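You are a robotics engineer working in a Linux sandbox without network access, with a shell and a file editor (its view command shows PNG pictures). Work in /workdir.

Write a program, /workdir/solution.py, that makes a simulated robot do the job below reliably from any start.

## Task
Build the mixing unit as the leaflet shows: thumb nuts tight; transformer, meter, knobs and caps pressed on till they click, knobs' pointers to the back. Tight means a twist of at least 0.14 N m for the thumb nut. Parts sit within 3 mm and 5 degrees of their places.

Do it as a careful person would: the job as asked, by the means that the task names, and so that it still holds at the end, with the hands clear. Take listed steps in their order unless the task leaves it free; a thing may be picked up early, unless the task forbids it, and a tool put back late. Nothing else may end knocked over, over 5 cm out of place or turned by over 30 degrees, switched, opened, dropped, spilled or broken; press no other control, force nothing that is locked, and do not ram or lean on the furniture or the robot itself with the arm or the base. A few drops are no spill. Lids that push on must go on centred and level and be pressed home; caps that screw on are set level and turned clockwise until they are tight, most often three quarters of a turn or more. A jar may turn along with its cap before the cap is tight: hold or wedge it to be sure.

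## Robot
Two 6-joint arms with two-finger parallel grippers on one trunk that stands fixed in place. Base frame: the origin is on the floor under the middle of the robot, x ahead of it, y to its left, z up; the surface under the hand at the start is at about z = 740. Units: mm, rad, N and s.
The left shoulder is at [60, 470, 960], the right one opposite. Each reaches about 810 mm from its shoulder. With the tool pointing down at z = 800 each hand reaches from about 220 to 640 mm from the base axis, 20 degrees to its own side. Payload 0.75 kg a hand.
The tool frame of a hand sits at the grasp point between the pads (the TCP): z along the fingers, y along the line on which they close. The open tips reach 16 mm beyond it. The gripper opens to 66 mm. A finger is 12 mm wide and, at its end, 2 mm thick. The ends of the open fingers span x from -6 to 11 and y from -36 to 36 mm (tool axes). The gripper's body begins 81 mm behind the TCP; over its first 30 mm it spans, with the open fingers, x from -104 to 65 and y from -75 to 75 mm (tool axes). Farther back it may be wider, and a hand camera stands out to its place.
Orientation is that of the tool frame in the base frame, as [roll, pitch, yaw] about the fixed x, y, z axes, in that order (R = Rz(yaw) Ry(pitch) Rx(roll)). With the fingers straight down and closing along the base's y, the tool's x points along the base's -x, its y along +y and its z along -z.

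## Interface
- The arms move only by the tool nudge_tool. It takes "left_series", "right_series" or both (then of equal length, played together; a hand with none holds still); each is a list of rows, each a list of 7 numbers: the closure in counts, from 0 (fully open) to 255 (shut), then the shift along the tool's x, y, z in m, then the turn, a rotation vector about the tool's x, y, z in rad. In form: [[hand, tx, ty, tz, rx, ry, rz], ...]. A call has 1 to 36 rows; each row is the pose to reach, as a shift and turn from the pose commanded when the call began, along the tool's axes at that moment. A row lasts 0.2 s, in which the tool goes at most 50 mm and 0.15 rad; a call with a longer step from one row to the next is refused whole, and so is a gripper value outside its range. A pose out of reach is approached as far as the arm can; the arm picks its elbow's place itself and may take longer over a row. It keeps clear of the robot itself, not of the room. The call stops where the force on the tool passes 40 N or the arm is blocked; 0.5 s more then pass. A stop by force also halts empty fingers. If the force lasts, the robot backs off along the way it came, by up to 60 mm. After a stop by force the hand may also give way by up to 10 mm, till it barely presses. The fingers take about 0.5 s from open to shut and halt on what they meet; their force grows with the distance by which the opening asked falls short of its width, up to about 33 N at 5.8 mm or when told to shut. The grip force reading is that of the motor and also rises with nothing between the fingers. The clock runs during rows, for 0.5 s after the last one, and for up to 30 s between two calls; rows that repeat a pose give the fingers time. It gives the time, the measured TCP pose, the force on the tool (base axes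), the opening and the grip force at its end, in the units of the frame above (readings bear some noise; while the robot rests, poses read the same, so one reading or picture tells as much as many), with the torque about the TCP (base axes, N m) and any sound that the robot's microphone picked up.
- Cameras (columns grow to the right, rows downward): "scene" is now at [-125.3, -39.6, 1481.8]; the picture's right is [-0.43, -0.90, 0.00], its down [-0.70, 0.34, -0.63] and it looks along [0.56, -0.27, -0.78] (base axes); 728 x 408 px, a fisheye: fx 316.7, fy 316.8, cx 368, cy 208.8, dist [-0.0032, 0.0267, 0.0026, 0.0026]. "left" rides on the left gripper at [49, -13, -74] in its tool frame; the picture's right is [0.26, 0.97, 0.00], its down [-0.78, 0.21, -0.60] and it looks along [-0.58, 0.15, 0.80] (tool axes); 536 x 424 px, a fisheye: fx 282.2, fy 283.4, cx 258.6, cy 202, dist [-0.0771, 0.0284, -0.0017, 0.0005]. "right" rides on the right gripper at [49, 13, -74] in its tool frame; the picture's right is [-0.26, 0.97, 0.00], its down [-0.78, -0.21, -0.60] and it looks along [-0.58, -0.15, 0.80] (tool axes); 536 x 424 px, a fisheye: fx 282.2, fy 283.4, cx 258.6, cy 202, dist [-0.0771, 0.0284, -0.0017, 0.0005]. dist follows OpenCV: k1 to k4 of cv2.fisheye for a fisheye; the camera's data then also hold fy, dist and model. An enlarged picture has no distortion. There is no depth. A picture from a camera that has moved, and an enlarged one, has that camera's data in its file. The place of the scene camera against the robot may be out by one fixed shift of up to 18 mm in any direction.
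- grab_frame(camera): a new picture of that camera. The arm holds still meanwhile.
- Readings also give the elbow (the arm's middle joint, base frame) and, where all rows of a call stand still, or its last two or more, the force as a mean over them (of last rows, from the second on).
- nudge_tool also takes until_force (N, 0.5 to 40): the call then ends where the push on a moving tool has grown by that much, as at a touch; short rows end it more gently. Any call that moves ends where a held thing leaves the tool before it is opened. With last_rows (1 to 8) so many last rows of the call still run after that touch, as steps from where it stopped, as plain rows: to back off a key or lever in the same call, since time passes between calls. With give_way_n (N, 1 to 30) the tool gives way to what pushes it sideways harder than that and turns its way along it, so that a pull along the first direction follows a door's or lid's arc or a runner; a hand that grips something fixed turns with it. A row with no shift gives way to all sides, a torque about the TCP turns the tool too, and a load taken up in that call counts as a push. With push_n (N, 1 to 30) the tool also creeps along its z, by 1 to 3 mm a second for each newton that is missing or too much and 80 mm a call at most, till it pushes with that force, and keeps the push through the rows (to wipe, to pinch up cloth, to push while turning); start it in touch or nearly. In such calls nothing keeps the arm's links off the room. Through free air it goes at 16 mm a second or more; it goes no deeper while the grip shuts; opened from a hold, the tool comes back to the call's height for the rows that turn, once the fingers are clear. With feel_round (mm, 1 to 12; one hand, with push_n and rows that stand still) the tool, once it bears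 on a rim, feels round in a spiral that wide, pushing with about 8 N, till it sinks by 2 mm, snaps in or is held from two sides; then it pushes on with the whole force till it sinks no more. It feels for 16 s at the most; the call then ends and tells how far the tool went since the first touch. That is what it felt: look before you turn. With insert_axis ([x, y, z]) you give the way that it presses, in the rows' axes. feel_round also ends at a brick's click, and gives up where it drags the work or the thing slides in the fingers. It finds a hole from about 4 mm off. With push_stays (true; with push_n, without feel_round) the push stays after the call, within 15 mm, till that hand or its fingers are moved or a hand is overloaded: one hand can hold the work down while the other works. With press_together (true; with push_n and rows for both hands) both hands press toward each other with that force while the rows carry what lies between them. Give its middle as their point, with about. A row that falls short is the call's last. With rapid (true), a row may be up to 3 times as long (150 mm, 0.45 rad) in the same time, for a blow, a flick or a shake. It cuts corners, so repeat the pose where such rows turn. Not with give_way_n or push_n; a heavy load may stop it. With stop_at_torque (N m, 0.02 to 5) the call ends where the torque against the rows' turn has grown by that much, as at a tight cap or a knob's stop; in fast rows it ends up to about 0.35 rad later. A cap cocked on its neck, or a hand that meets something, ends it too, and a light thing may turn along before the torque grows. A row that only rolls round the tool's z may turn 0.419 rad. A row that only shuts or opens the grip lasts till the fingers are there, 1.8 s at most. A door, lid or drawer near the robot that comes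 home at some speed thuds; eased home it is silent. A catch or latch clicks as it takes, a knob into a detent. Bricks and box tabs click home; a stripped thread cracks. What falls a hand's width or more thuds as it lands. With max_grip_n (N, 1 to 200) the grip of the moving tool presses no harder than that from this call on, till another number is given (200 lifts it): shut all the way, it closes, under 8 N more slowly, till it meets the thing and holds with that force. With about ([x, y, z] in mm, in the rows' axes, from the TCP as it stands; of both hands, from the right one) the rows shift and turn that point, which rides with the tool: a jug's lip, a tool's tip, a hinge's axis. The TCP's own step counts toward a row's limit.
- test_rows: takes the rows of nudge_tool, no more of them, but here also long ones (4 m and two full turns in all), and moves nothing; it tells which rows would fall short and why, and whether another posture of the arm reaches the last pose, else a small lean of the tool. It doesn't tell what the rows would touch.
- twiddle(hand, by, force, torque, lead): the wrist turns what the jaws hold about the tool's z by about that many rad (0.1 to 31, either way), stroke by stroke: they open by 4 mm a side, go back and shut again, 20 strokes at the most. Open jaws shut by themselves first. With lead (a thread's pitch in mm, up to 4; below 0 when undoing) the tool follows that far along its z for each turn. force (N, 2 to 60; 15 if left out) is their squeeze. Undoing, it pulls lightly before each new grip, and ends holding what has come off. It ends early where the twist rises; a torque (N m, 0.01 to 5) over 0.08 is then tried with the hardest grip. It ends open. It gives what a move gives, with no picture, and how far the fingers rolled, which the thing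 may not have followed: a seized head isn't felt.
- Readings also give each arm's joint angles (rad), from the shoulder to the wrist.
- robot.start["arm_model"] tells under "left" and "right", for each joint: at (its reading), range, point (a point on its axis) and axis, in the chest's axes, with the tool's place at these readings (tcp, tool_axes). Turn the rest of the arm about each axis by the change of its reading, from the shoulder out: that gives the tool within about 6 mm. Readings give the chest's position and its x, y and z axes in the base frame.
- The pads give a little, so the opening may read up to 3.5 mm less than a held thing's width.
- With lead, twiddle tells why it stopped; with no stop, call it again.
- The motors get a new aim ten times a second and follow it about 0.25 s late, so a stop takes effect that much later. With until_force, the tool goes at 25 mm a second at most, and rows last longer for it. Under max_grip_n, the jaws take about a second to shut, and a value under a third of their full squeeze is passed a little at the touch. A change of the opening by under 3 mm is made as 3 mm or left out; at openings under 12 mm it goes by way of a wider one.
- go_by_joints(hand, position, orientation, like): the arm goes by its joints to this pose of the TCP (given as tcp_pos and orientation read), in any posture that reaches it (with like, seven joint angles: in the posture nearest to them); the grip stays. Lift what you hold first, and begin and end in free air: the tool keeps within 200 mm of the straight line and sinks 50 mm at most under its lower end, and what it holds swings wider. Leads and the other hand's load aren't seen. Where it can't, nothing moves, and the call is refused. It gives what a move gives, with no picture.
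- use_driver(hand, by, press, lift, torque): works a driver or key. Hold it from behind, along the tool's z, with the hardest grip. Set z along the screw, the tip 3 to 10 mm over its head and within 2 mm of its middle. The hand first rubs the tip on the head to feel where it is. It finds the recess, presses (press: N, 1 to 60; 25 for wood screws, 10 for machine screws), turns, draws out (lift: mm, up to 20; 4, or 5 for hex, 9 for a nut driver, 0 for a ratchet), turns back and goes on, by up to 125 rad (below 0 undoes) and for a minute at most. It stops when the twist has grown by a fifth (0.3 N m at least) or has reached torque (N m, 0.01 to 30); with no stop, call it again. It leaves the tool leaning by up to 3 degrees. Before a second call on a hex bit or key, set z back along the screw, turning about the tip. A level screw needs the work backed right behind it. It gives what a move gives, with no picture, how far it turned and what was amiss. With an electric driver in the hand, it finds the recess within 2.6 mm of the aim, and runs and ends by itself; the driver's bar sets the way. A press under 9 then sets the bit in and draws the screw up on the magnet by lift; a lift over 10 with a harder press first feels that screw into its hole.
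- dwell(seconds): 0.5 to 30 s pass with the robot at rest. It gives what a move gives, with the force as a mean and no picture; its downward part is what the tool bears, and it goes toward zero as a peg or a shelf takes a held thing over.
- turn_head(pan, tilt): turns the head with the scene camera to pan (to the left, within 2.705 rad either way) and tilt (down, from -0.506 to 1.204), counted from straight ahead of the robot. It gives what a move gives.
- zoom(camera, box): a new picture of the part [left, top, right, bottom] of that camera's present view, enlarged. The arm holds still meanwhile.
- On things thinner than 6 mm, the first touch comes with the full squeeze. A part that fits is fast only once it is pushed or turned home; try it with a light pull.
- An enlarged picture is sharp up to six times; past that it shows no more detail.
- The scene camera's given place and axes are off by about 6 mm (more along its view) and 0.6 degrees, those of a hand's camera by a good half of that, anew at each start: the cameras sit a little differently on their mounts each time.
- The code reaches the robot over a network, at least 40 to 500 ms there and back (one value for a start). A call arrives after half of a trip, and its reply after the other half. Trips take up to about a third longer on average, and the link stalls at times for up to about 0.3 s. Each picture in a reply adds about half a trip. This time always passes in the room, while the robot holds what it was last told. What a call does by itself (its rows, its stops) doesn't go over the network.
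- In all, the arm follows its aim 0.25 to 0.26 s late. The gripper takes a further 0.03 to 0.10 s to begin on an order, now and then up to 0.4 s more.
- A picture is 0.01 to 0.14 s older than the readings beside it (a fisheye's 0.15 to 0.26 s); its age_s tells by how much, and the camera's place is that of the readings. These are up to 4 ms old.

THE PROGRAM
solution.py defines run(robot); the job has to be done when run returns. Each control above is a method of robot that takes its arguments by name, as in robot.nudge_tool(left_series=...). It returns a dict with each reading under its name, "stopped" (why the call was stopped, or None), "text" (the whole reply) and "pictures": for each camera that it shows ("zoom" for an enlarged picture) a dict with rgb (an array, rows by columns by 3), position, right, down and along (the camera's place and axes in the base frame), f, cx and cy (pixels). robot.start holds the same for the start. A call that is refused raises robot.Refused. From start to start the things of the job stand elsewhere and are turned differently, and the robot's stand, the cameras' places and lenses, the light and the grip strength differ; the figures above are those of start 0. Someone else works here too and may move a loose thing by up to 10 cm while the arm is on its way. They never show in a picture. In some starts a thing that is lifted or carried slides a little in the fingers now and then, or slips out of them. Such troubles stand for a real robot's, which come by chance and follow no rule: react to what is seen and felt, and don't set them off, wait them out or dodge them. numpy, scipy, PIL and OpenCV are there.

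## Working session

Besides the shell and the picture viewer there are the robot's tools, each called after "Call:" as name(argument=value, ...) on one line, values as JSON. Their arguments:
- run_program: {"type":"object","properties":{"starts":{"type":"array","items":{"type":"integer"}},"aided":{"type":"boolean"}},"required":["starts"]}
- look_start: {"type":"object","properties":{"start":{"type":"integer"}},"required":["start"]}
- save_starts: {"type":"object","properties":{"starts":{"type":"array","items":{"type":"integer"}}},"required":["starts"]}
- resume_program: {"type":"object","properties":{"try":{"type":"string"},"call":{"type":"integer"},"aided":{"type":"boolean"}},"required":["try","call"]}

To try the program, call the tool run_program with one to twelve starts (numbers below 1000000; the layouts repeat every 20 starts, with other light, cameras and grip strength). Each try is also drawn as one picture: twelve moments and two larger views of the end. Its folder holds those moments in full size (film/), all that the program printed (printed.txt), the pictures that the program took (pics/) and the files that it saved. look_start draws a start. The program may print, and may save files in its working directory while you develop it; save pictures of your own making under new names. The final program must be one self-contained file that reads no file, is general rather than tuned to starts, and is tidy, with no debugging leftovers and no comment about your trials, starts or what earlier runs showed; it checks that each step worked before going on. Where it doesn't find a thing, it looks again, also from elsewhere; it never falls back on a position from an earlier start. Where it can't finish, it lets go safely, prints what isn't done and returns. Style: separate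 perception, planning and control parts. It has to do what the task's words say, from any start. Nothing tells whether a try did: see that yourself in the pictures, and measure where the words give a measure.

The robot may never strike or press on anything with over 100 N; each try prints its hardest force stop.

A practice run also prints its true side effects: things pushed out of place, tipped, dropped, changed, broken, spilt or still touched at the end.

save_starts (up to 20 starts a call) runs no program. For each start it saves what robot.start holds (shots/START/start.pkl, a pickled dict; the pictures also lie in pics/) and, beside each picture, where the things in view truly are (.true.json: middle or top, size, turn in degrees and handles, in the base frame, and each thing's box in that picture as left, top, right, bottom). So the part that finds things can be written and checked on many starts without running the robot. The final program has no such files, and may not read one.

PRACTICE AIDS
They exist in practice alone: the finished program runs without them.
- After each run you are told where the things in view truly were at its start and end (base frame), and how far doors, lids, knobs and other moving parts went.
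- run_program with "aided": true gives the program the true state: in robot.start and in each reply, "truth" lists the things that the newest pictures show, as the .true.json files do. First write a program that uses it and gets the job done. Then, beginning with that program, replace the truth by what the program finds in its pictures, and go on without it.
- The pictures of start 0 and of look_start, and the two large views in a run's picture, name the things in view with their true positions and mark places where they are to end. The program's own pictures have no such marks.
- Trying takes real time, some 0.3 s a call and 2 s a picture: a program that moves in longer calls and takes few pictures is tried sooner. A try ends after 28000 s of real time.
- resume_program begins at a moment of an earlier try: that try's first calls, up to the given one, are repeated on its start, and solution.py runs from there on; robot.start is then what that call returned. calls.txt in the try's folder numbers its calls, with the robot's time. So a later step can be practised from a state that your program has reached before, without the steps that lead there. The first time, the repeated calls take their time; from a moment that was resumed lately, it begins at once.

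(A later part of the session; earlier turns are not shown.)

```bash
cd /workdir && ls && ls src dev runs && wc -l src/*.py dev/*.py && cat src/a_geometry.py src/b_shape.py
```

```text
__pycache__
dev
pics
runs
shots
solution.py
src
start0
dev:
Tscene.npy
base0.py
build.py
d4.pkl
e1.py
e2.py
e3.py
e4.py
e5.py
e6.py
e7.py
g1.py
g10.py
g11.py
g12.py
g13.py
g14.py
g15.py
g16.py
g2.py
g3.py
g4.py
g5.py
g6.py
g7.py
g8.py
g9.py
lay.py
lib.py
mont.py
rect.py
tail.py

runs:
002_start1
003_start1
004_start1
005_start1
006_start1
007_start1
007_start21
008_start1
009_start0
009_start11
009_start26
010_start31
010_start46

src:
a_geometry.py
b_shape.py
c_things.py
d_vision.py
f_kinematics.py
g_cameras.py
h_control.py
i_survey.py
k_planning.py
m_bench.py
   106 src/a_geometry.py
   103 src/b_shape.py
   166 src/c_things.py
   245 src/d_vision.py
    96 src/f_kinematics.py
    91 src/g_cameras.py
   128 src/h_control.py
    51 src/i_survey.py
   132 src/k_planning.py
   113 src/m_bench.py
    87 dev/base0.py
     4 dev/build.py
    26 dev/e1.py
    38 dev/e2.py
    31 dev/e3.py
    26 dev/e4.py
    13 dev/e5.py
    23 dev/e6.py
    30 dev/e7.py
    35 dev/g1.py
    14 dev/g10.py
    23 dev/g11.py
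     4 dev/g12.py
    11 dev/g13.py
    19 dev/g14.py
    17 dev/g15.py
    17 dev/g16.py
    15 dev/g2.py
    59 dev/g3.py
    20 dev/g4.py
    33 dev/g5.py
    18 dev/g6.py
    28 dev/g7.py
    31 dev/g8.py
    19 dev/g9.py
    12 dev/lay.py
    37 dev/lib.py
    16 dev/mont.py
    13 dev/rect.py
    48 dev/tail.py
  1998 total
import cv2
import numpy as np
from scipy.spatial import ConvexHull
from scipy.spatial.transform import Rotation

# =====================================================================================
# Geometry. Lengths are in mm, angles in rad, poses are 4 x 4 matrices.
# =====================================================================================

EX, EY, EZ = np.eye(3)
DEG = np.pi / 180


def pose(R=np.eye(3), p=(0, 0, 0)):
    T = np.eye(4)
    T[:3, :3] = R
    T[:3, 3] = p
    return T


def inv(T):
    return pose(T[:3, :3].T, -T[:3, :3].T @ T[:3, 3])


def apply(T, points):
    return np.asarray(points, float) @ T[:3, :3].T + T[:3, 3]


def unit(v):
    v = np.asarray(v, float)
    return v / (np.linalg.norm(v, axis=-1, keepdims=True) + 1e-12)


def norm(v):
    return float(np.linalg.norm(v))


def rot(vector):
    return cv2.Rodrigues(np.asarray(vector, float))[0]


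def rotvec(R):
    return Rotation.from_matrix(R[:3, :3]).as_rotvec()


def rx(a):
    return rot(EX * a)


def ry(a):
    return rot(EY * a)


def rz(a):
    return rot(EZ * a)


def wrap(a, period=2 * np.pi):
    return (a + period / 2) % period - period / 2


def heading(v):
    return float(np.arctan2(v[1], v[0]))


def angle_between(a, b):
    return float(np.arccos(np.clip(unit(a) @ unit(b), -1, 1)))


def turn_onto(a, b):
    """The least rotation that takes direction a to direction b."""
    return rot(unit(np.cross(a, b)) * angle_between(a, b))


def shifted(T, d):
    return pose(T[:3, :3], T[:3, 3] + d)


def turned(T, R, about):
    return pose(R @ T[:3, :3], R @ (T[:3, 3] - about) + about)


def flat_pose(x, y, z, yaw=0.0):
    return pose(rz(yaw), (x, y, z))


def blend(A, B, share):
    R = rot(rotvec(B[:3, :3] @ A[:3, :3].T) * share) @ A[:3, :3]
    return pose(R, A[:3, 3] + (B[:3, 3] - A[:3, 3]) * share)


def gap(A, B):
    """Distance and angle between two poses."""
    return norm(A[:3, 3] - B[:3, 3]), norm(rotvec(A[:3, :3] @ B[:3, :3].T))


def difference(A, B):
    """The shift and the turn, in base axes, that lead from pose B to pose A."""
    return np.r_[A[:3, 3] - B[:3, 3], rotvec(A[:3, :3] @ B[:3, :3].T)]


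def twists(origins, axes, point):
    """How a point shifts and turns per unit of turn about each axis: one column an axis."""
    return np.c_[np.cross(axes, point - origins), axes].T


class Shape:
    """A rigid thing made of boxes, upright cylinders and convex blocks, with the edges that it shows."""

    def __init__(self, step):
        self.step = step
        self.rows = np.zeros((0, 11))
        self.boxes = np.zeros((0, 6))
        self.cylinders = np.zeros((0, 5))
        self.blocks = []
        self.bounds = np.array([[np.inf] * 3, [-np.inf] * 3])

    def _enclose(self, x, y, z0, z1, dx, dy):
        self.bounds = np.array([np.minimum(self.bounds[0], (x - dx / 2, y - dy / 2, z0)),
                                np.maximum(self.bounds[1], (x + dx / 2, y + dy / 2, z1))])

    def _add(self, points, tangents, facing=(0, 0, 0), radius=0.0, weight=1.0):
        rows = np.zeros((len(points), 11))
        rows[:, :3], rows[:, 3:6], rows[:, 6:9], rows[:, 9], rows[:, 10] = points, tangents, facing, radius, weight
        self.rows = np.vstack([self.rows, rows])

    def line(self, a, b, **more):
        a, b = np.asarray(a, float), np.asarray(b, float)
        n = max(2, int(norm(b - a) / self.step + 0.537))
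        self._add(a + (b - a) * ((np.arange(n) + 0.5) / n)[:, None], unit(b - a), **more)

    def loop(self, corners, **more):
        for a, b in zip(corners, np.roll(corners, -1, 0)):
            self.line(a, b, **more)

    def rectangle(self, x, y, z, dx, dy, **more):
        self.loop([(x + i * dx / 2, y + j * dy / 2, z) for i, j in ((1, 1), (-1, 1), (-1, -1), (1, -1))], **more)

    def circle(self, x, y, z, diameter, **more):
        n = max(10, int(np.pi * diameter / self.step + 0.537))
        a = np.arange(n) * 2 * np.pi / n
        out = np.c_[np.cos(a), np.sin(a), 0 * a]
        self._add((x, y, z) + out * diameter / 2, np.cross(EZ, out), **more)

    def box(self, x, y, z0, z1, dx, dy, edges="tsb", **more):
        """edges: t for those of the top, s for the upright ones, b for those of the bottom."""
        self._enclose(x, y, z0, z1, dx, dy)
        self.boxes = np.vstack([self.boxes, [x, y, (z0 + z1) / 2, dx / 2, dy / 2, (z1 - z0) / 2]])
        for z in [z1] * ("t" in edges) + [z0] * ("b" in edges):
            self.rectangle(x, y, z, dx, dy, **more)
        for i, j in ((1, 1), (-1, 1), (-1, -1), (1, -1)) * ("s" in edges):
            self.line((x + i * dx / 2, y + j * dy / 2, z0), (x + i * dx / 2, y + j * dy / 2, z1), **more)

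    def cylinder(self, x, y, z0, z1, diameter, edges="tsb", **more):
        self._enclose(x, y, z0, z1, diameter, diameter)
        self.cylinders = np.vstack([self.cylinders, [x, y, z0, z1, diameter / 2]])
        for z in [z1] * ("t" in edges) + [z0] * ("b" in edges):
            self.circle(x, y, z, diameter, **more)
        for side in (1, -1) * ("s" in edges):
            self.line((x, y, z0), (x, y, z1), radius=side * diameter / 2, **more)

    def block(self, corners):
        self.blocks.append(ConvexHull(corners).equations)

    def hides(self, points, eye, margin=-0.2):
        """Which of the lines from the points to the eye pass through the shape, grown by the margin."""
        d = eye - points
        d = np.where(np.abs(d) < 1e-6, 1e-6, d)
        hidden = np.zeros(len(points), bool)
        if len(self.boxes):
            offset = (self.boxes[:, :3] - points[:, None]) / d[:, None]
            half = np.abs((self.boxes[:, 3:] + margin) / d[:, None])
            hidden |= (np.maximum((offset - half).max(2), 0) < np.minimum((offset + half).min(2), 1)).any(1)
        if len(self.cylinders):
            c = self.cylinders
            offset = c[:, :2] - points[:, None, :2]
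            dd = (d[:, :2] ** 2).sum(1)[:, None]
            mid = (offset * d[:, None, :2]).sum(2) / dd
            half2 = mid ** 2 - ((offset ** 2).sum(2) - (c[:, 4] + margin) ** 2) / dd
            half = np.sqrt(np.maximum(half2, 0))
            za, zb = ((z - points[:, 2:]) / d[:, 2:] for z in (c[:, 2] - margin, c[:, 3] + margin))
            enter = np.maximum(np.maximum(mid - half, np.minimum(za, zb)), 0)
            hidden |= (enter < np.minimum(np.minimum(mid + half, np.maximum(za, zb)), 1)).any(1)
        for faces in self.blocks:
            rate = d @ faces[:, :3].T
            t = (margin - points @ faces[:, :3].T - faces[:, 3]) / np.where(np.abs(rate) < 1e-9, 1e-9, rate)
            enter, leave = np.where(rate < 0, t, 0).max(1), np.where(rate >= 0, t, 1).min(1)
            hidden |= np.maximum(enter, 0) < np.minimum(leave, 1)
        return hidden

    def distance(self, points):
        """Distance of each point from the boxes and cylinders; it is negative inside them."""
        b, c = self.boxes, self.cylinders
        P = points[:, None]
        beyond_box = np.abs(P - b[:, :3]) - b[:, 3:]
        beyond_cylinder = np.dstack([np.linalg.norm(P[..., :2] - c[:, :2], axis=2) - c[:, 4],
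                                     np.maximum(c[:, 2] - P[..., 2], P[..., 2] - c[:, 3])])
        return np.hstack([np.linalg.norm(np.maximum(d, 0), axis=2) + np.minimum(d.max(2), 0)
                          for d in (beyond_box, beyond_cylinder)]).min(1)

    def edge_points(self, eye):
        """All edge points, with the outlines of cylinders placed as seen from the eye."""
        points, radius = self.rows[:, :3], self.rows[:, 9:10]
        to_eye = (eye - points) * (1, 1, 0)
        c = np.clip(np.abs(radius) / (np.linalg.norm(to_eye, axis=1, keepdims=True) + 1e-9), 0, 1)
        u = unit(to_eye)
        return points + np.abs(radius) * c * u + radius * np.sqrt(1 - c * c) * np.cross(EZ, u)
```

```bash
cd /workdir && cat src/c_things.py src/d_vision.py
```

```text
# =====================================================================================
# The kit, the hand and the workplace. In a thing's own frame x points to the back,
# y to the left and z up, from the middle of its underside.
# =====================================================================================

TABLE_TOP = 740.0
MAT_TOP = 748.0
MAT_SIZE = (339.0, 878.5)
CHANNELS = {"red": 80.0, "yellow": 44.0, "green": 8.0, "blue": -28.0}
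GAIN_X = 22.0
MASTER_AT = (-40.0, -74.0)
METER_AT = (28.0, -74.0)
TRANSFORMER_AT = (58.0, 26.0)
FADER_X = -38.0
TANG_X = dict(zip(CHANNELS, (-46.7, -31.0, -53.0, -37.0)))
STUDS = [(77.0, 117.0), (-77.0, -117.0), (77.0, -117.0), (-77.0, 117.0)]
PEGS = [(66.0, 97.0), (66.0, -97.0), (-66.0, 97.0)]
POTS = [(GAIN_X, y) for y in CHANNELS.values()] + [MASTER_AT]
BOARD_LEVEL, PEG_TOP, PANEL_LEVEL, STUD_TOP = 11.0, 17.0, 43.0, 55.0
CASE_RIM, BOARD_THICKNESS, PANEL_THICKNESS = 42.3, 1.6, 2.5
SHAFT_TOP, TANG_TOP = 46.5, 47.5


def mat_shape():
    s = Shape(8.0)
    s.box(0, 0, TABLE_TOP - MAT_TOP, 0, *MAT_SIZE, edges="tb")
    return s


def case_shape():
    s = Shape(2.5)
    a, b, wall, top, floor = 89.7, 129.6, 2.3, CASE_RIM, 5.6
    s.box(0, 0, 0, floor, 2 * a, 2 * b, edges="")
    for j in (1, -1):
        s.box(0, j * (b - wall / 2), 0, top, 2 * a, wall, edges="")
        s.box(j * (a - wall / 2), 0, 0, top, wall, 2 * b, edges="")
        for i in (1, -1):
            s.line((i * a, j * b, 3), (i * a, j * b, top))
            s.cylinder(i * 66, j * 97, floor, BOARD_LEVEL, 11.7, edges="tb")
    for x, y in STUDS:
        s.cylinder(x, y, floor, PANEL_LEVEL, 10.3, edges="ts")
        s.cylinder(x, y, PANEL_LEVEL, STUD_TOP - 1, 4.9, edges="s")
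        s.circle(x, y, STUD_TOP, 3.0)
    for x, y in PEGS:
        s.cylinder(x, y, BOARD_LEVEL, PEG_TOP - 1, 5.9, edges="s")
        s.circle(x, y, PEG_TOP, 5.0)
    s.rectangle(0, 0, top, 2 * a, 2 * b)
    s.rectangle(0, 0, top, 2 * (a - wall), 2 * (b - wall))
    s.rectangle(0, 0, floor, 2 * (a - wall), 2 * (b - wall), weight=0.3)
    s.rectangle(0, 0, 3.3, 2 * a, 2 * b, weight=0.3)
    s.loop([(-a - 0.3, y, z) for y, z in ((60, 16.1), (-60, 16.1), (-60, 31), (60, 31))], facing=-EX)
    return s


def board_shape():
    s = Shape(2.5)
    z = BOARD_THICKNESS
    s.box(0, 0, 0, z, 150, 210, edges="t")
    for x, y in PEGS:
        s.circle(x, y, z, 7.2, facing=EZ)
    for x, y in POTS:
        s.box(x, y, z, 16.6, 15.7, 15.7)
        s.cylinder(x, y, 16.6, 34.9, 8.1)
        s.cylinder(x, y, 34.9, SHAFT_TOP - 1, 5.7, edges="s")
        s.circle(x, y, SHAFT_TOP, 3.7)
    for colour, y in CHANNELS.items():
        s.box(FADER_X, y, z, 18.6, 59.7, 11.7)
        s.box(TANG_X[colour], y, 18.6, 38.2, 9.0, 2.1, edges="ts")
        s.box(TANG_X[colour], y, 38.2, TANG_TOP, 4.2, 2.1, edges="ts")
        s.cylinder(4, y - 12, z, 11, 5.5)
    s.cylinder(*TRANSFORMER_AT, z, 8.4, 28.8, edges="tb")
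    s.circle(*TRANSFORMER_AT, 8.4, 22.6)
    x, y = METER_AT
    a, b, wall, slit = 15.3, 19.3, 2.8, 5.1
    for j in (1, -1):
        s.box(x, y + j * (b - wall / 2), z, 9.1, 2 * a, wall, edges="")
        for i in (1, -1):
            s.box(x + i * (a - wall / 2), y + j * (b + slit) / 2, z, 9.1, wall, b - slit, edges="")
        for level in (z, 9.1):
            s.loop([(x + u, y + j * v, level) for u, v in (
                (a, slit), (a, b), (-a, b), (-a, slit), (wall - a, slit), (wall - a, b - wall),
                (a - wall, b - wall), (a - wall, slit))])
    return s


def panel_shape():
    s = Shape(2.5)
    z = PANEL_THICKNESS
    s.box(0, 0, 0, z, 180, 260, edges="t")
    for x, y in STUDS:
        s.circle(x, y, z, 5.9, facing=EZ)
    for x, y in POTS:
        s.circle(x, y, z, 10.2, facing=EZ)
    for y in CHANNELS.values():
        s.rectangle(-40, y, z, 51.8, 4.6, facing=EZ)
        s.rectangle(50.4, y - 0.27, z, 14, 28, facing=EZ)
        s.rectangle(-75.75, y - 0.27, z, 8.3, 28, facing=EZ)
    s.rectangle(*METER_AT, z, 26.5, 34.5, facing=EZ)
    for y in (117, -117):
        s.box(0, y, 28.5, 36.5, 72, 8, edges="")
        for x in (32, -32):
            s.cylinder(x, y, z, 28.5, 8, edges="s")
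    return s


def room_shape():
    """The table, the door jamb on its left and the leaflet, in the frame of the mat."""
    s = Shape(1.0)
    s.box(0, 0, -500, TABLE_TOP - MAT_TOP, 2000, 2000, edges="")
    s.box(0, 0, -500, 0, *MAT_SIZE, edges="")
    s.box(465, 640, -500, 1500, 1000, 168, edges="")
    s.box(270, 0, 0, 215, 200, 340, edges="")
    return s


def stand_shape():
    s = Shape(1.0)
    s.box(-200, 0, 0, 835, 790, 1400, edges="")
    return s


MAT, CASE, BOARD, PANEL = mat_shape(), case_shape(), board_shape(), panel_shape()
ROOM, STAND = room_shape(), stand_shape()

TIP = 17.5
FULL_OPENING = 66.0


def finger_point(side, opening, x, z, outward=0.0):
    """A point on or behind the inner face of a finger, in the tool's frame."""
    return np.array([x - 0.75 + 0.0043 * z, side * (opening / 2 + 0.14 + 0.099 * (16 - z) + 0.008 * x + outward), z])


def finger_blocks(side, opening):
    """The corners of two convex blocks that enclose a finger."""
    tip = [(9.1, TIP, 0), (-1, TIP, 0), (9.1, TIP, 1.6), (-1, TIP, 1.6)]
    waist = [(18.3, -30, 0), (-17.6, -30, 0), (18.3, -30, 18.4), (-17.6, -30, 12)]
    root = [(28, -46, 0), (28, -46, 18), (-25, -50, 0), (22, -81, 0), (22, -81, 18), (-25, -81, 0), (-25, -81, 18)]
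    return [np.array([finger_point(side, opening, *c) for c in corners]) for corners in (tip + waist, waist + root)]


def fingers_shape(opening):
    s = Shape(1.0)
    for side in (1, -1):
        def at(*place):
            return finger_point(side, opening, *place)
        inward = -side * EY
        s.line(at(9.09, 17.97), at(-1, 17.88), facing=inward)
        s.line(at(-1, 17.88), at(-24.5, -50), facing=inward)
        s.line(at(2.82, 0.1), at(-13.8, -48), facing=inward)
        s.line(at(2.82, 0.1), at(9.9, -36), facing=inward)
        s.line(at(9.09, 17.97), at(18.3, -30), facing=inward, weight=0.3)
        s.line(at(9.09, 17.97, 1.57), at(15.54, -15.6, 13.35), weight=0.5)
    return s


def hand_shape(opening):
    """What the hand hides from its own camera."""
    s = Shape(1.0)
    for side in (1, -1):
        for corners in finger_blocks(side, opening):
            s.block(corners)
    s.box(-45, 0, -130, -72, 130, 150, edges="")
    return s


# =====================================================================================
# Perception: pictures, and fitting the edges of a known shape to them
# =====================================================================================


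FISHEYE_FIELD = 1.0


class Picture:
    """One picture, with its lens and the pose of its camera in the frame of the work in hand."""

    def __init__(self, data, camera):
        self.rgb = np.asarray(data["rgb"])
        self.size = np.array(self.rgb.shape[1::-1])
        self.f = np.array([data["f"], data.get("fy", data["f"])], float)
        self.centre = np.array([data["cx"], data["cy"]], float)
        self.dist = np.asarray(data["dist"], float) if data.get("model") == "fisheye" else None
        self.camera = camera
        self.blockers = []
        self.tone = cv2.GaussianBlur(self.rgb.astype(np.float32), (0, 0), 0.9)
        even = np.sqrt(self.tone + 10) * 20
        gx, gy = (cv2.Sobel(even, cv2.CV_32F, i, 1 - i, scale=1 / 8) for i in (1, 0))
        self.tensor = np.dstack([(gx * gx).sum(2), 2 * (gx * gy).sum(2), (gy * gy).sum(2)])
        self.grain = max(0.8, float(np.sqrt(np.median(self.tensor[::4, ::4, 0]))))

    def _bend(self, theta):
        t2 = theta * theta
        k = self.dist
        return 1 + t2 * (k[0] + t2 * (k[1] + t2 * (k[2] + t2 * k[3])))

    def project(self, points):
        P = (np.asarray(points, float) - self.camera[:3, 3]) @ self.camera[:3, :3]
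        if self.dist is None:
            return self.centre + self.f * P[..., :2] / np.maximum(P[..., 2:], 1e-3)
        r = np.linalg.norm(P[..., :2], axis=-1, keepdims=True) + 1e-9
        theta = np.minimum(np.arctan2(r, P[..., 2:]), 1.6)
        return self.centre + self.f * P[..., :2] / r * theta * self._bend(theta)

    def rays(self, pixels):
        a = (np.asarray(pixels, float) - self.centre) / self.f
        if self.dist is None:
            d = unit(np.concatenate([a, np.ones_like(a[..., :1])], -1))
        else:
            bent = np.linalg.norm(a, axis=-1, keepdims=True) + 1e-9
            theta = bent
            for _ in range(10):
                theta = bent / self._bend(theta)
            d = np.concatenate([a / bent * np.sin(theta), np.cos(theta)], -1)
        return d @ self.camera[:3, :3].T

    def on_level(self, pixels, z):
        d = self.rays(pixels)
        return self.camera[:3, 3] + d * (z - self.camera[2, 3]) / d[..., 2:]

    def inside(self, pixels, margin=3):
        ok = ((pixels > margin) & (pixels < self.size - 1 - margin)).all(-1)
        if self.dist is not None:
            ok &= np.linalg.norm((pixels - self.centre) / self.f, axis=-1) < FISHEYE_FIELD
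        return ok

    def sample(self, pixels, image=None):
        image = self.tone if image is None else image
        flat = np.asarray(pixels, np.float32).reshape(-1, 2)
        width = 1024
        padded = np.zeros((-(-len(flat) // width) * width, 2), np.float32)
        padded[:len(flat)] = flat
        if not len(flat):
            return np.zeros((*np.shape(pixels)[:-1], 3), np.float32)
        out = cv2.remap(image, padded.reshape(-1, width, 2), None, cv2.INTER_LINEAR,
                        borderMode=cv2.BORDER_REPLICATE)
        return out.reshape(-1, 3)[:len(flat)].reshape(*np.shape(pixels)[:-1], 3).astype(np.float32)

    def sees(self, points):
        """Which points are in the frame and not behind one of the picture's blockers."""
        ok = self.inside(self.project(points))
        for shape, T, margin in self.blockers:
            back = inv(T)
            ok[ok] = ~shape.hides(apply(back, points[ok]), apply(back, self.camera[:3, 3]), margin)
        return ok


class Outline:
    """The edge points of a shape that one picture should show when the shape is at a pose."""

    def __init__(self, shape, T, picture, most=700):
        eye = apply(inv(T), picture.camera[:3, 3])
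        points = shape.edge_points(eye)
        facing = shape.rows[:, 6:9]
        ok = ~facing.any(1) | ((unit(eye - points) * facing).sum(1) > 0.1)
        ok[ok] = picture.sees(apply(T, points[ok]))
        index = np.flatnonzero(ok)
        if len(index) > 2 * most:
            index = index[np.linspace(0, len(index) - 1, 2 * most).astype(int)]
        self.index = index[~shape.hides(points[index], eye)]
        self.points = points[self.index]
        self.weights = shape.rows[self.index, 10]
        self.picture = picture
        self.pixels = picture.project(apply(T, self.points))
        ahead = picture.project(apply(T, self.points + 0.1 * shape.rows[self.index, 3:6]))
        self.along = unit(ahead - self.pixels)
        self.normals = self.along[:, ::-1] * (1, -1)

    def find_edges(self, reach, keep=3):
        """Looks across the outline for edges: their offsets in pixels and how sure each is, 0 to 1."""
        s = np.arange(-reach - 2, reach + 3, dtype=float)
        across = self.pixels[:, None] + s[:, None] * self.normals[:, None]
        profile = sum(self.picture.sample(across + k * self.along[:, None]) for k in (-2, 0, 2)) / 3
        slopes = (profile[:, 2:] - profile[:, :-2]) / 2
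        slope = np.linalg.norm(slopes, axis=2)
        left, mid, right = slope[:, :-2], slope[:, 1:-1], slope[:, 2:]
        strength = np.linalg.norm(slopes[:, 1:-1] * 10 / np.sqrt(profile[:, 2:-2] + 10), axis=2)
        strength *= (mid > left) & (mid >= right) & (strength > 0.25 * strength.max(1, keepdims=True))
        offset = s[2:-2] + np.clip((left - right) / (2 * (left - 2 * mid + right) - 1e-6), -0.5, 0.5)
        best = np.argsort(-strength, 1)[:, :keep]
        self.offsets = np.take_along_axis(offset, best, 1)
        level = np.take_along_axis(strength, best, 1) / self.picture.grain
        self.sureness = np.clip((level - 1.5) / 3, 0, 1)

    def misfit(self, T, scale):
        """Distance from each point to the edge that suits it best, and its robust weight."""
        moved = ((self.picture.project(apply(T, self.points)) - self.pixels) * self.normals).sum(1)
        errors = self.offsets - moved[:, None]
        merit = self.sureness * np.maximum(0, 1 - (errors / scale) ** 2) ** 2
        pick = (np.arange(len(moved)), merit.argmax(1))
        return errors[pick], merit[pick]

    def jacobian(self, T, pivot):
        P = apply(T, self.points)
        here = self.picture.project(P)
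        G = np.stack([((self.picture.project(P + 0.01 * e) - here) * self.normals).sum(1) * 100
                      for e in np.eye(3)], 1)
        return np.c_[G, np.cross(P - pivot, G)]

    def shift_scores(self, shifts):
        """How well the outline lies on edges of its own direction when slid about in the picture."""
        n = self.normals
        weights = np.c_[n[:, 0] ** 2, n[:, 0] * n[:, 1], n[:, 1] ** 2].astype(np.float32)
        tensor = self.picture.sample(self.pixels[None] + shifts[:, None], self.picture.tensor)
        across = (tensor * weights).sum(2)
        excess = np.sqrt(np.maximum(2.5 * across - 1.5 * (tensor[..., 0] + tensor[..., 2]), 0))
        return np.minimum(excess / (5 * self.picture.grain), 1) @ self.weights / max(self.weights.sum(), 1)


class Fit:
    """A fitted pose, the share of its outline that lies on edges, and its standard errors."""

    def __init__(self, T, score, count, covariance):
        self.T, self.score, self.count, self.covariance = T, score, count, covariance
        self.sigma = np.sqrt(np.diag(covariance))


def fit_edges(shape, T, pictures, sigma, reaches=(12, 7, 4, 3), pivot=None, prior=None, most=700):
    """Moves the shape till its edges lie on those of the pictures.

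    sigma holds the standard errors of the prior pose: three shifts, then three turns about the pivot.
    """
    prior = T if prior is None else prior
    pivot = prior[:3, 3] if pivot is None else pivot
    anchor = apply(inv(prior), pivot)
    stiffness = np.diag(1 / np.asarray(sigma, float) ** 2)
    H = stiffness
    for reach in reaches:
        outlines = [o for o in (Outline(shape, T, p, most) for p in pictures) if len(o.index)]
        if not outlines:
            return Fit(T, 0.0, 0, np.linalg.inv(stiffness))
        for o in outlines:
            o.find_edges(reach)
        for scale in np.maximum(np.array([1.3, 1.0, 0.8, 0.6]) * reach, 1.6):
            pivot = apply(T, anchor)
            H = stiffness.copy()
            b = -stiffness @ np.r_[pivot - apply(prior, anchor), rotvec(T @ inv(prior))]
            for o in outlines:
                errors, merit = o.misfit(T, scale)
                J = o.jacobian(T, pivot)
                w = merit * o.weights / (0.6 * scale) ** 2
                H += J.T @ (J * w[:, None])
                b += J.T @ (w * errors)
            step = np.linalg.solve(H, b)
            T = shifted(turned(T, rot(step[3:]), pivot), step[:3])
    merit = np.concatenate([o.misfit(T, 3.0)[1] for o in outlines])
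    weights = np.concatenate([o.weights for o in outlines])
    return Fit(T, float(merit @ weights / weights.sum()), len(merit), np.linalg.inv(H))


def slide_to_edges(shape, T, picture, reach, keep=3, most=150):
    """Poses near T, turned about the camera, at which the outline lies best on edges."""
    outline = Outline(shape, T, picture, most)
    if len(outline.index) < 10:
        return [T]
    stride = max(1.5, reach / 22)
    steps = np.arange(-reach, reach + 0.1, stride)
    shifts = np.stack(np.meshgrid(steps, steps), -1).reshape(-1, 2)
    scores = cv2.GaussianBlur(outline.shift_scores(shifts).reshape(len(steps), -1), (0, 0), 0.8)
    peaks = np.flatnonzero(scores == cv2.dilate(scores, np.ones((5, 5))))
    middle = outline.pixels.mean(0)
    return [turned(T, turn_onto(picture.rays(middle), picture.rays(middle + shifts[i])), picture.camera[:3, 3])
            for i in peaks[np.argsort(-scores.ravel()[peaks])][:keep]]


def locate(shape, T, pictures, sigma, reach=10, rolls=(0.0,), pivot=None):
    """The best fit of a shape that lies within about reach pixels of T in the first picture."""
    first = pictures[0]
    view = unit(T[:3, 3] - first.camera[:3, 3])
    fits = [fit_edges(shape, start, [first], sigma, (7, 4, 3), pivot, T, most=300) for roll in rolls
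            for start in slide_to_edges(shape, turned(T, rot(view * roll), T[:3, 3]), first, reach, keep=2)]
    return fit_edges(shape, max(fits, key=lambda f: f.score).T, pictures, sigma, (6, 4, 3), pivot, T)


def distinct(poses, keep, shift, turn):
    """The first poses that differ from each other by more than this shift or this turn."""
    kept = []
    for T in poses:
        if len(kept) < keep and all((np.array(gap(T, other)) > (shift, turn)).any() for other in kept):
            kept.append(T)
    return kept


def rectangles_in(picture, level, size, around, span, keep=4, cell=3.0):
    """Level poses at which a rectangle of this size has edges along all of its sides."""
    n = int(span / cell)
    steps = np.arange(-n, n + 1) * cell
    plan = np.dstack([*np.meshgrid(steps + around[0], steps + around[1]), np.full((len(steps),) * 2, level)])
    pixels = picture.project(plan)
    view = np.sqrt(picture.sample(pixels) + 10).astype(np.float32)
    valid = picture.inside(pixels)[..., None]
    gx, gy = (cv2.Sobel(view, cv2.CV_32F, i, 1 - i) * valid for i in (1, 0))
    tensor = np.dstack([(gx * gx).sum(2), 2 * (gx * gy).sum(2), (gy * gy).sum(2)])
    a, b = (int(round(side / cell / 2)) for side in size)
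    found = []
    for yaw in np.arange(-np.pi / 2, np.pi / 2, min(2.0 / max(a, b), 3 * DEG)):
        c, s = np.cos(yaw), np.sin(yaw)
        spin = cv2.getRotationMatrix2D((n, n), yaw / DEG, 1)
        t = cv2.warpAffine(tensor, spin, tensor.shape[:2])
        excess = t @ np.float32([c * c - s * s, 2 * c * s, s * s - c * c])
        ends, sides = (np.minimum(np.sqrt(np.maximum(sign * excess, 0)), 4.0) for sign in (1, -1))
        ends, sides = cv2.blur(ends, (3, 2 * b)), cv2.blur(sides, (2 * a, 3))
        score = np.sqrt(np.maximum([np.roll(ends, a, 1), np.roll(ends, -a, 1),
                                    np.roll(sides, b, 0), np.roll(sides, -b, 0)], 0)).sum(0)
        for _ in range(keep):
            _, best, _, (column, row) = cv2.minMaxLoc(score)
            found.append((best, pose(rz(yaw), rz(yaw) @ (steps[column], steps[row], 0) + (*around[:2], level))))
            cv2.circle(score, (column, row), 4, 0.0, -1)
    return distinct([T for _, T in sorted(found, key=lambda item: -item[0])], keep, 15, 0.2)
```

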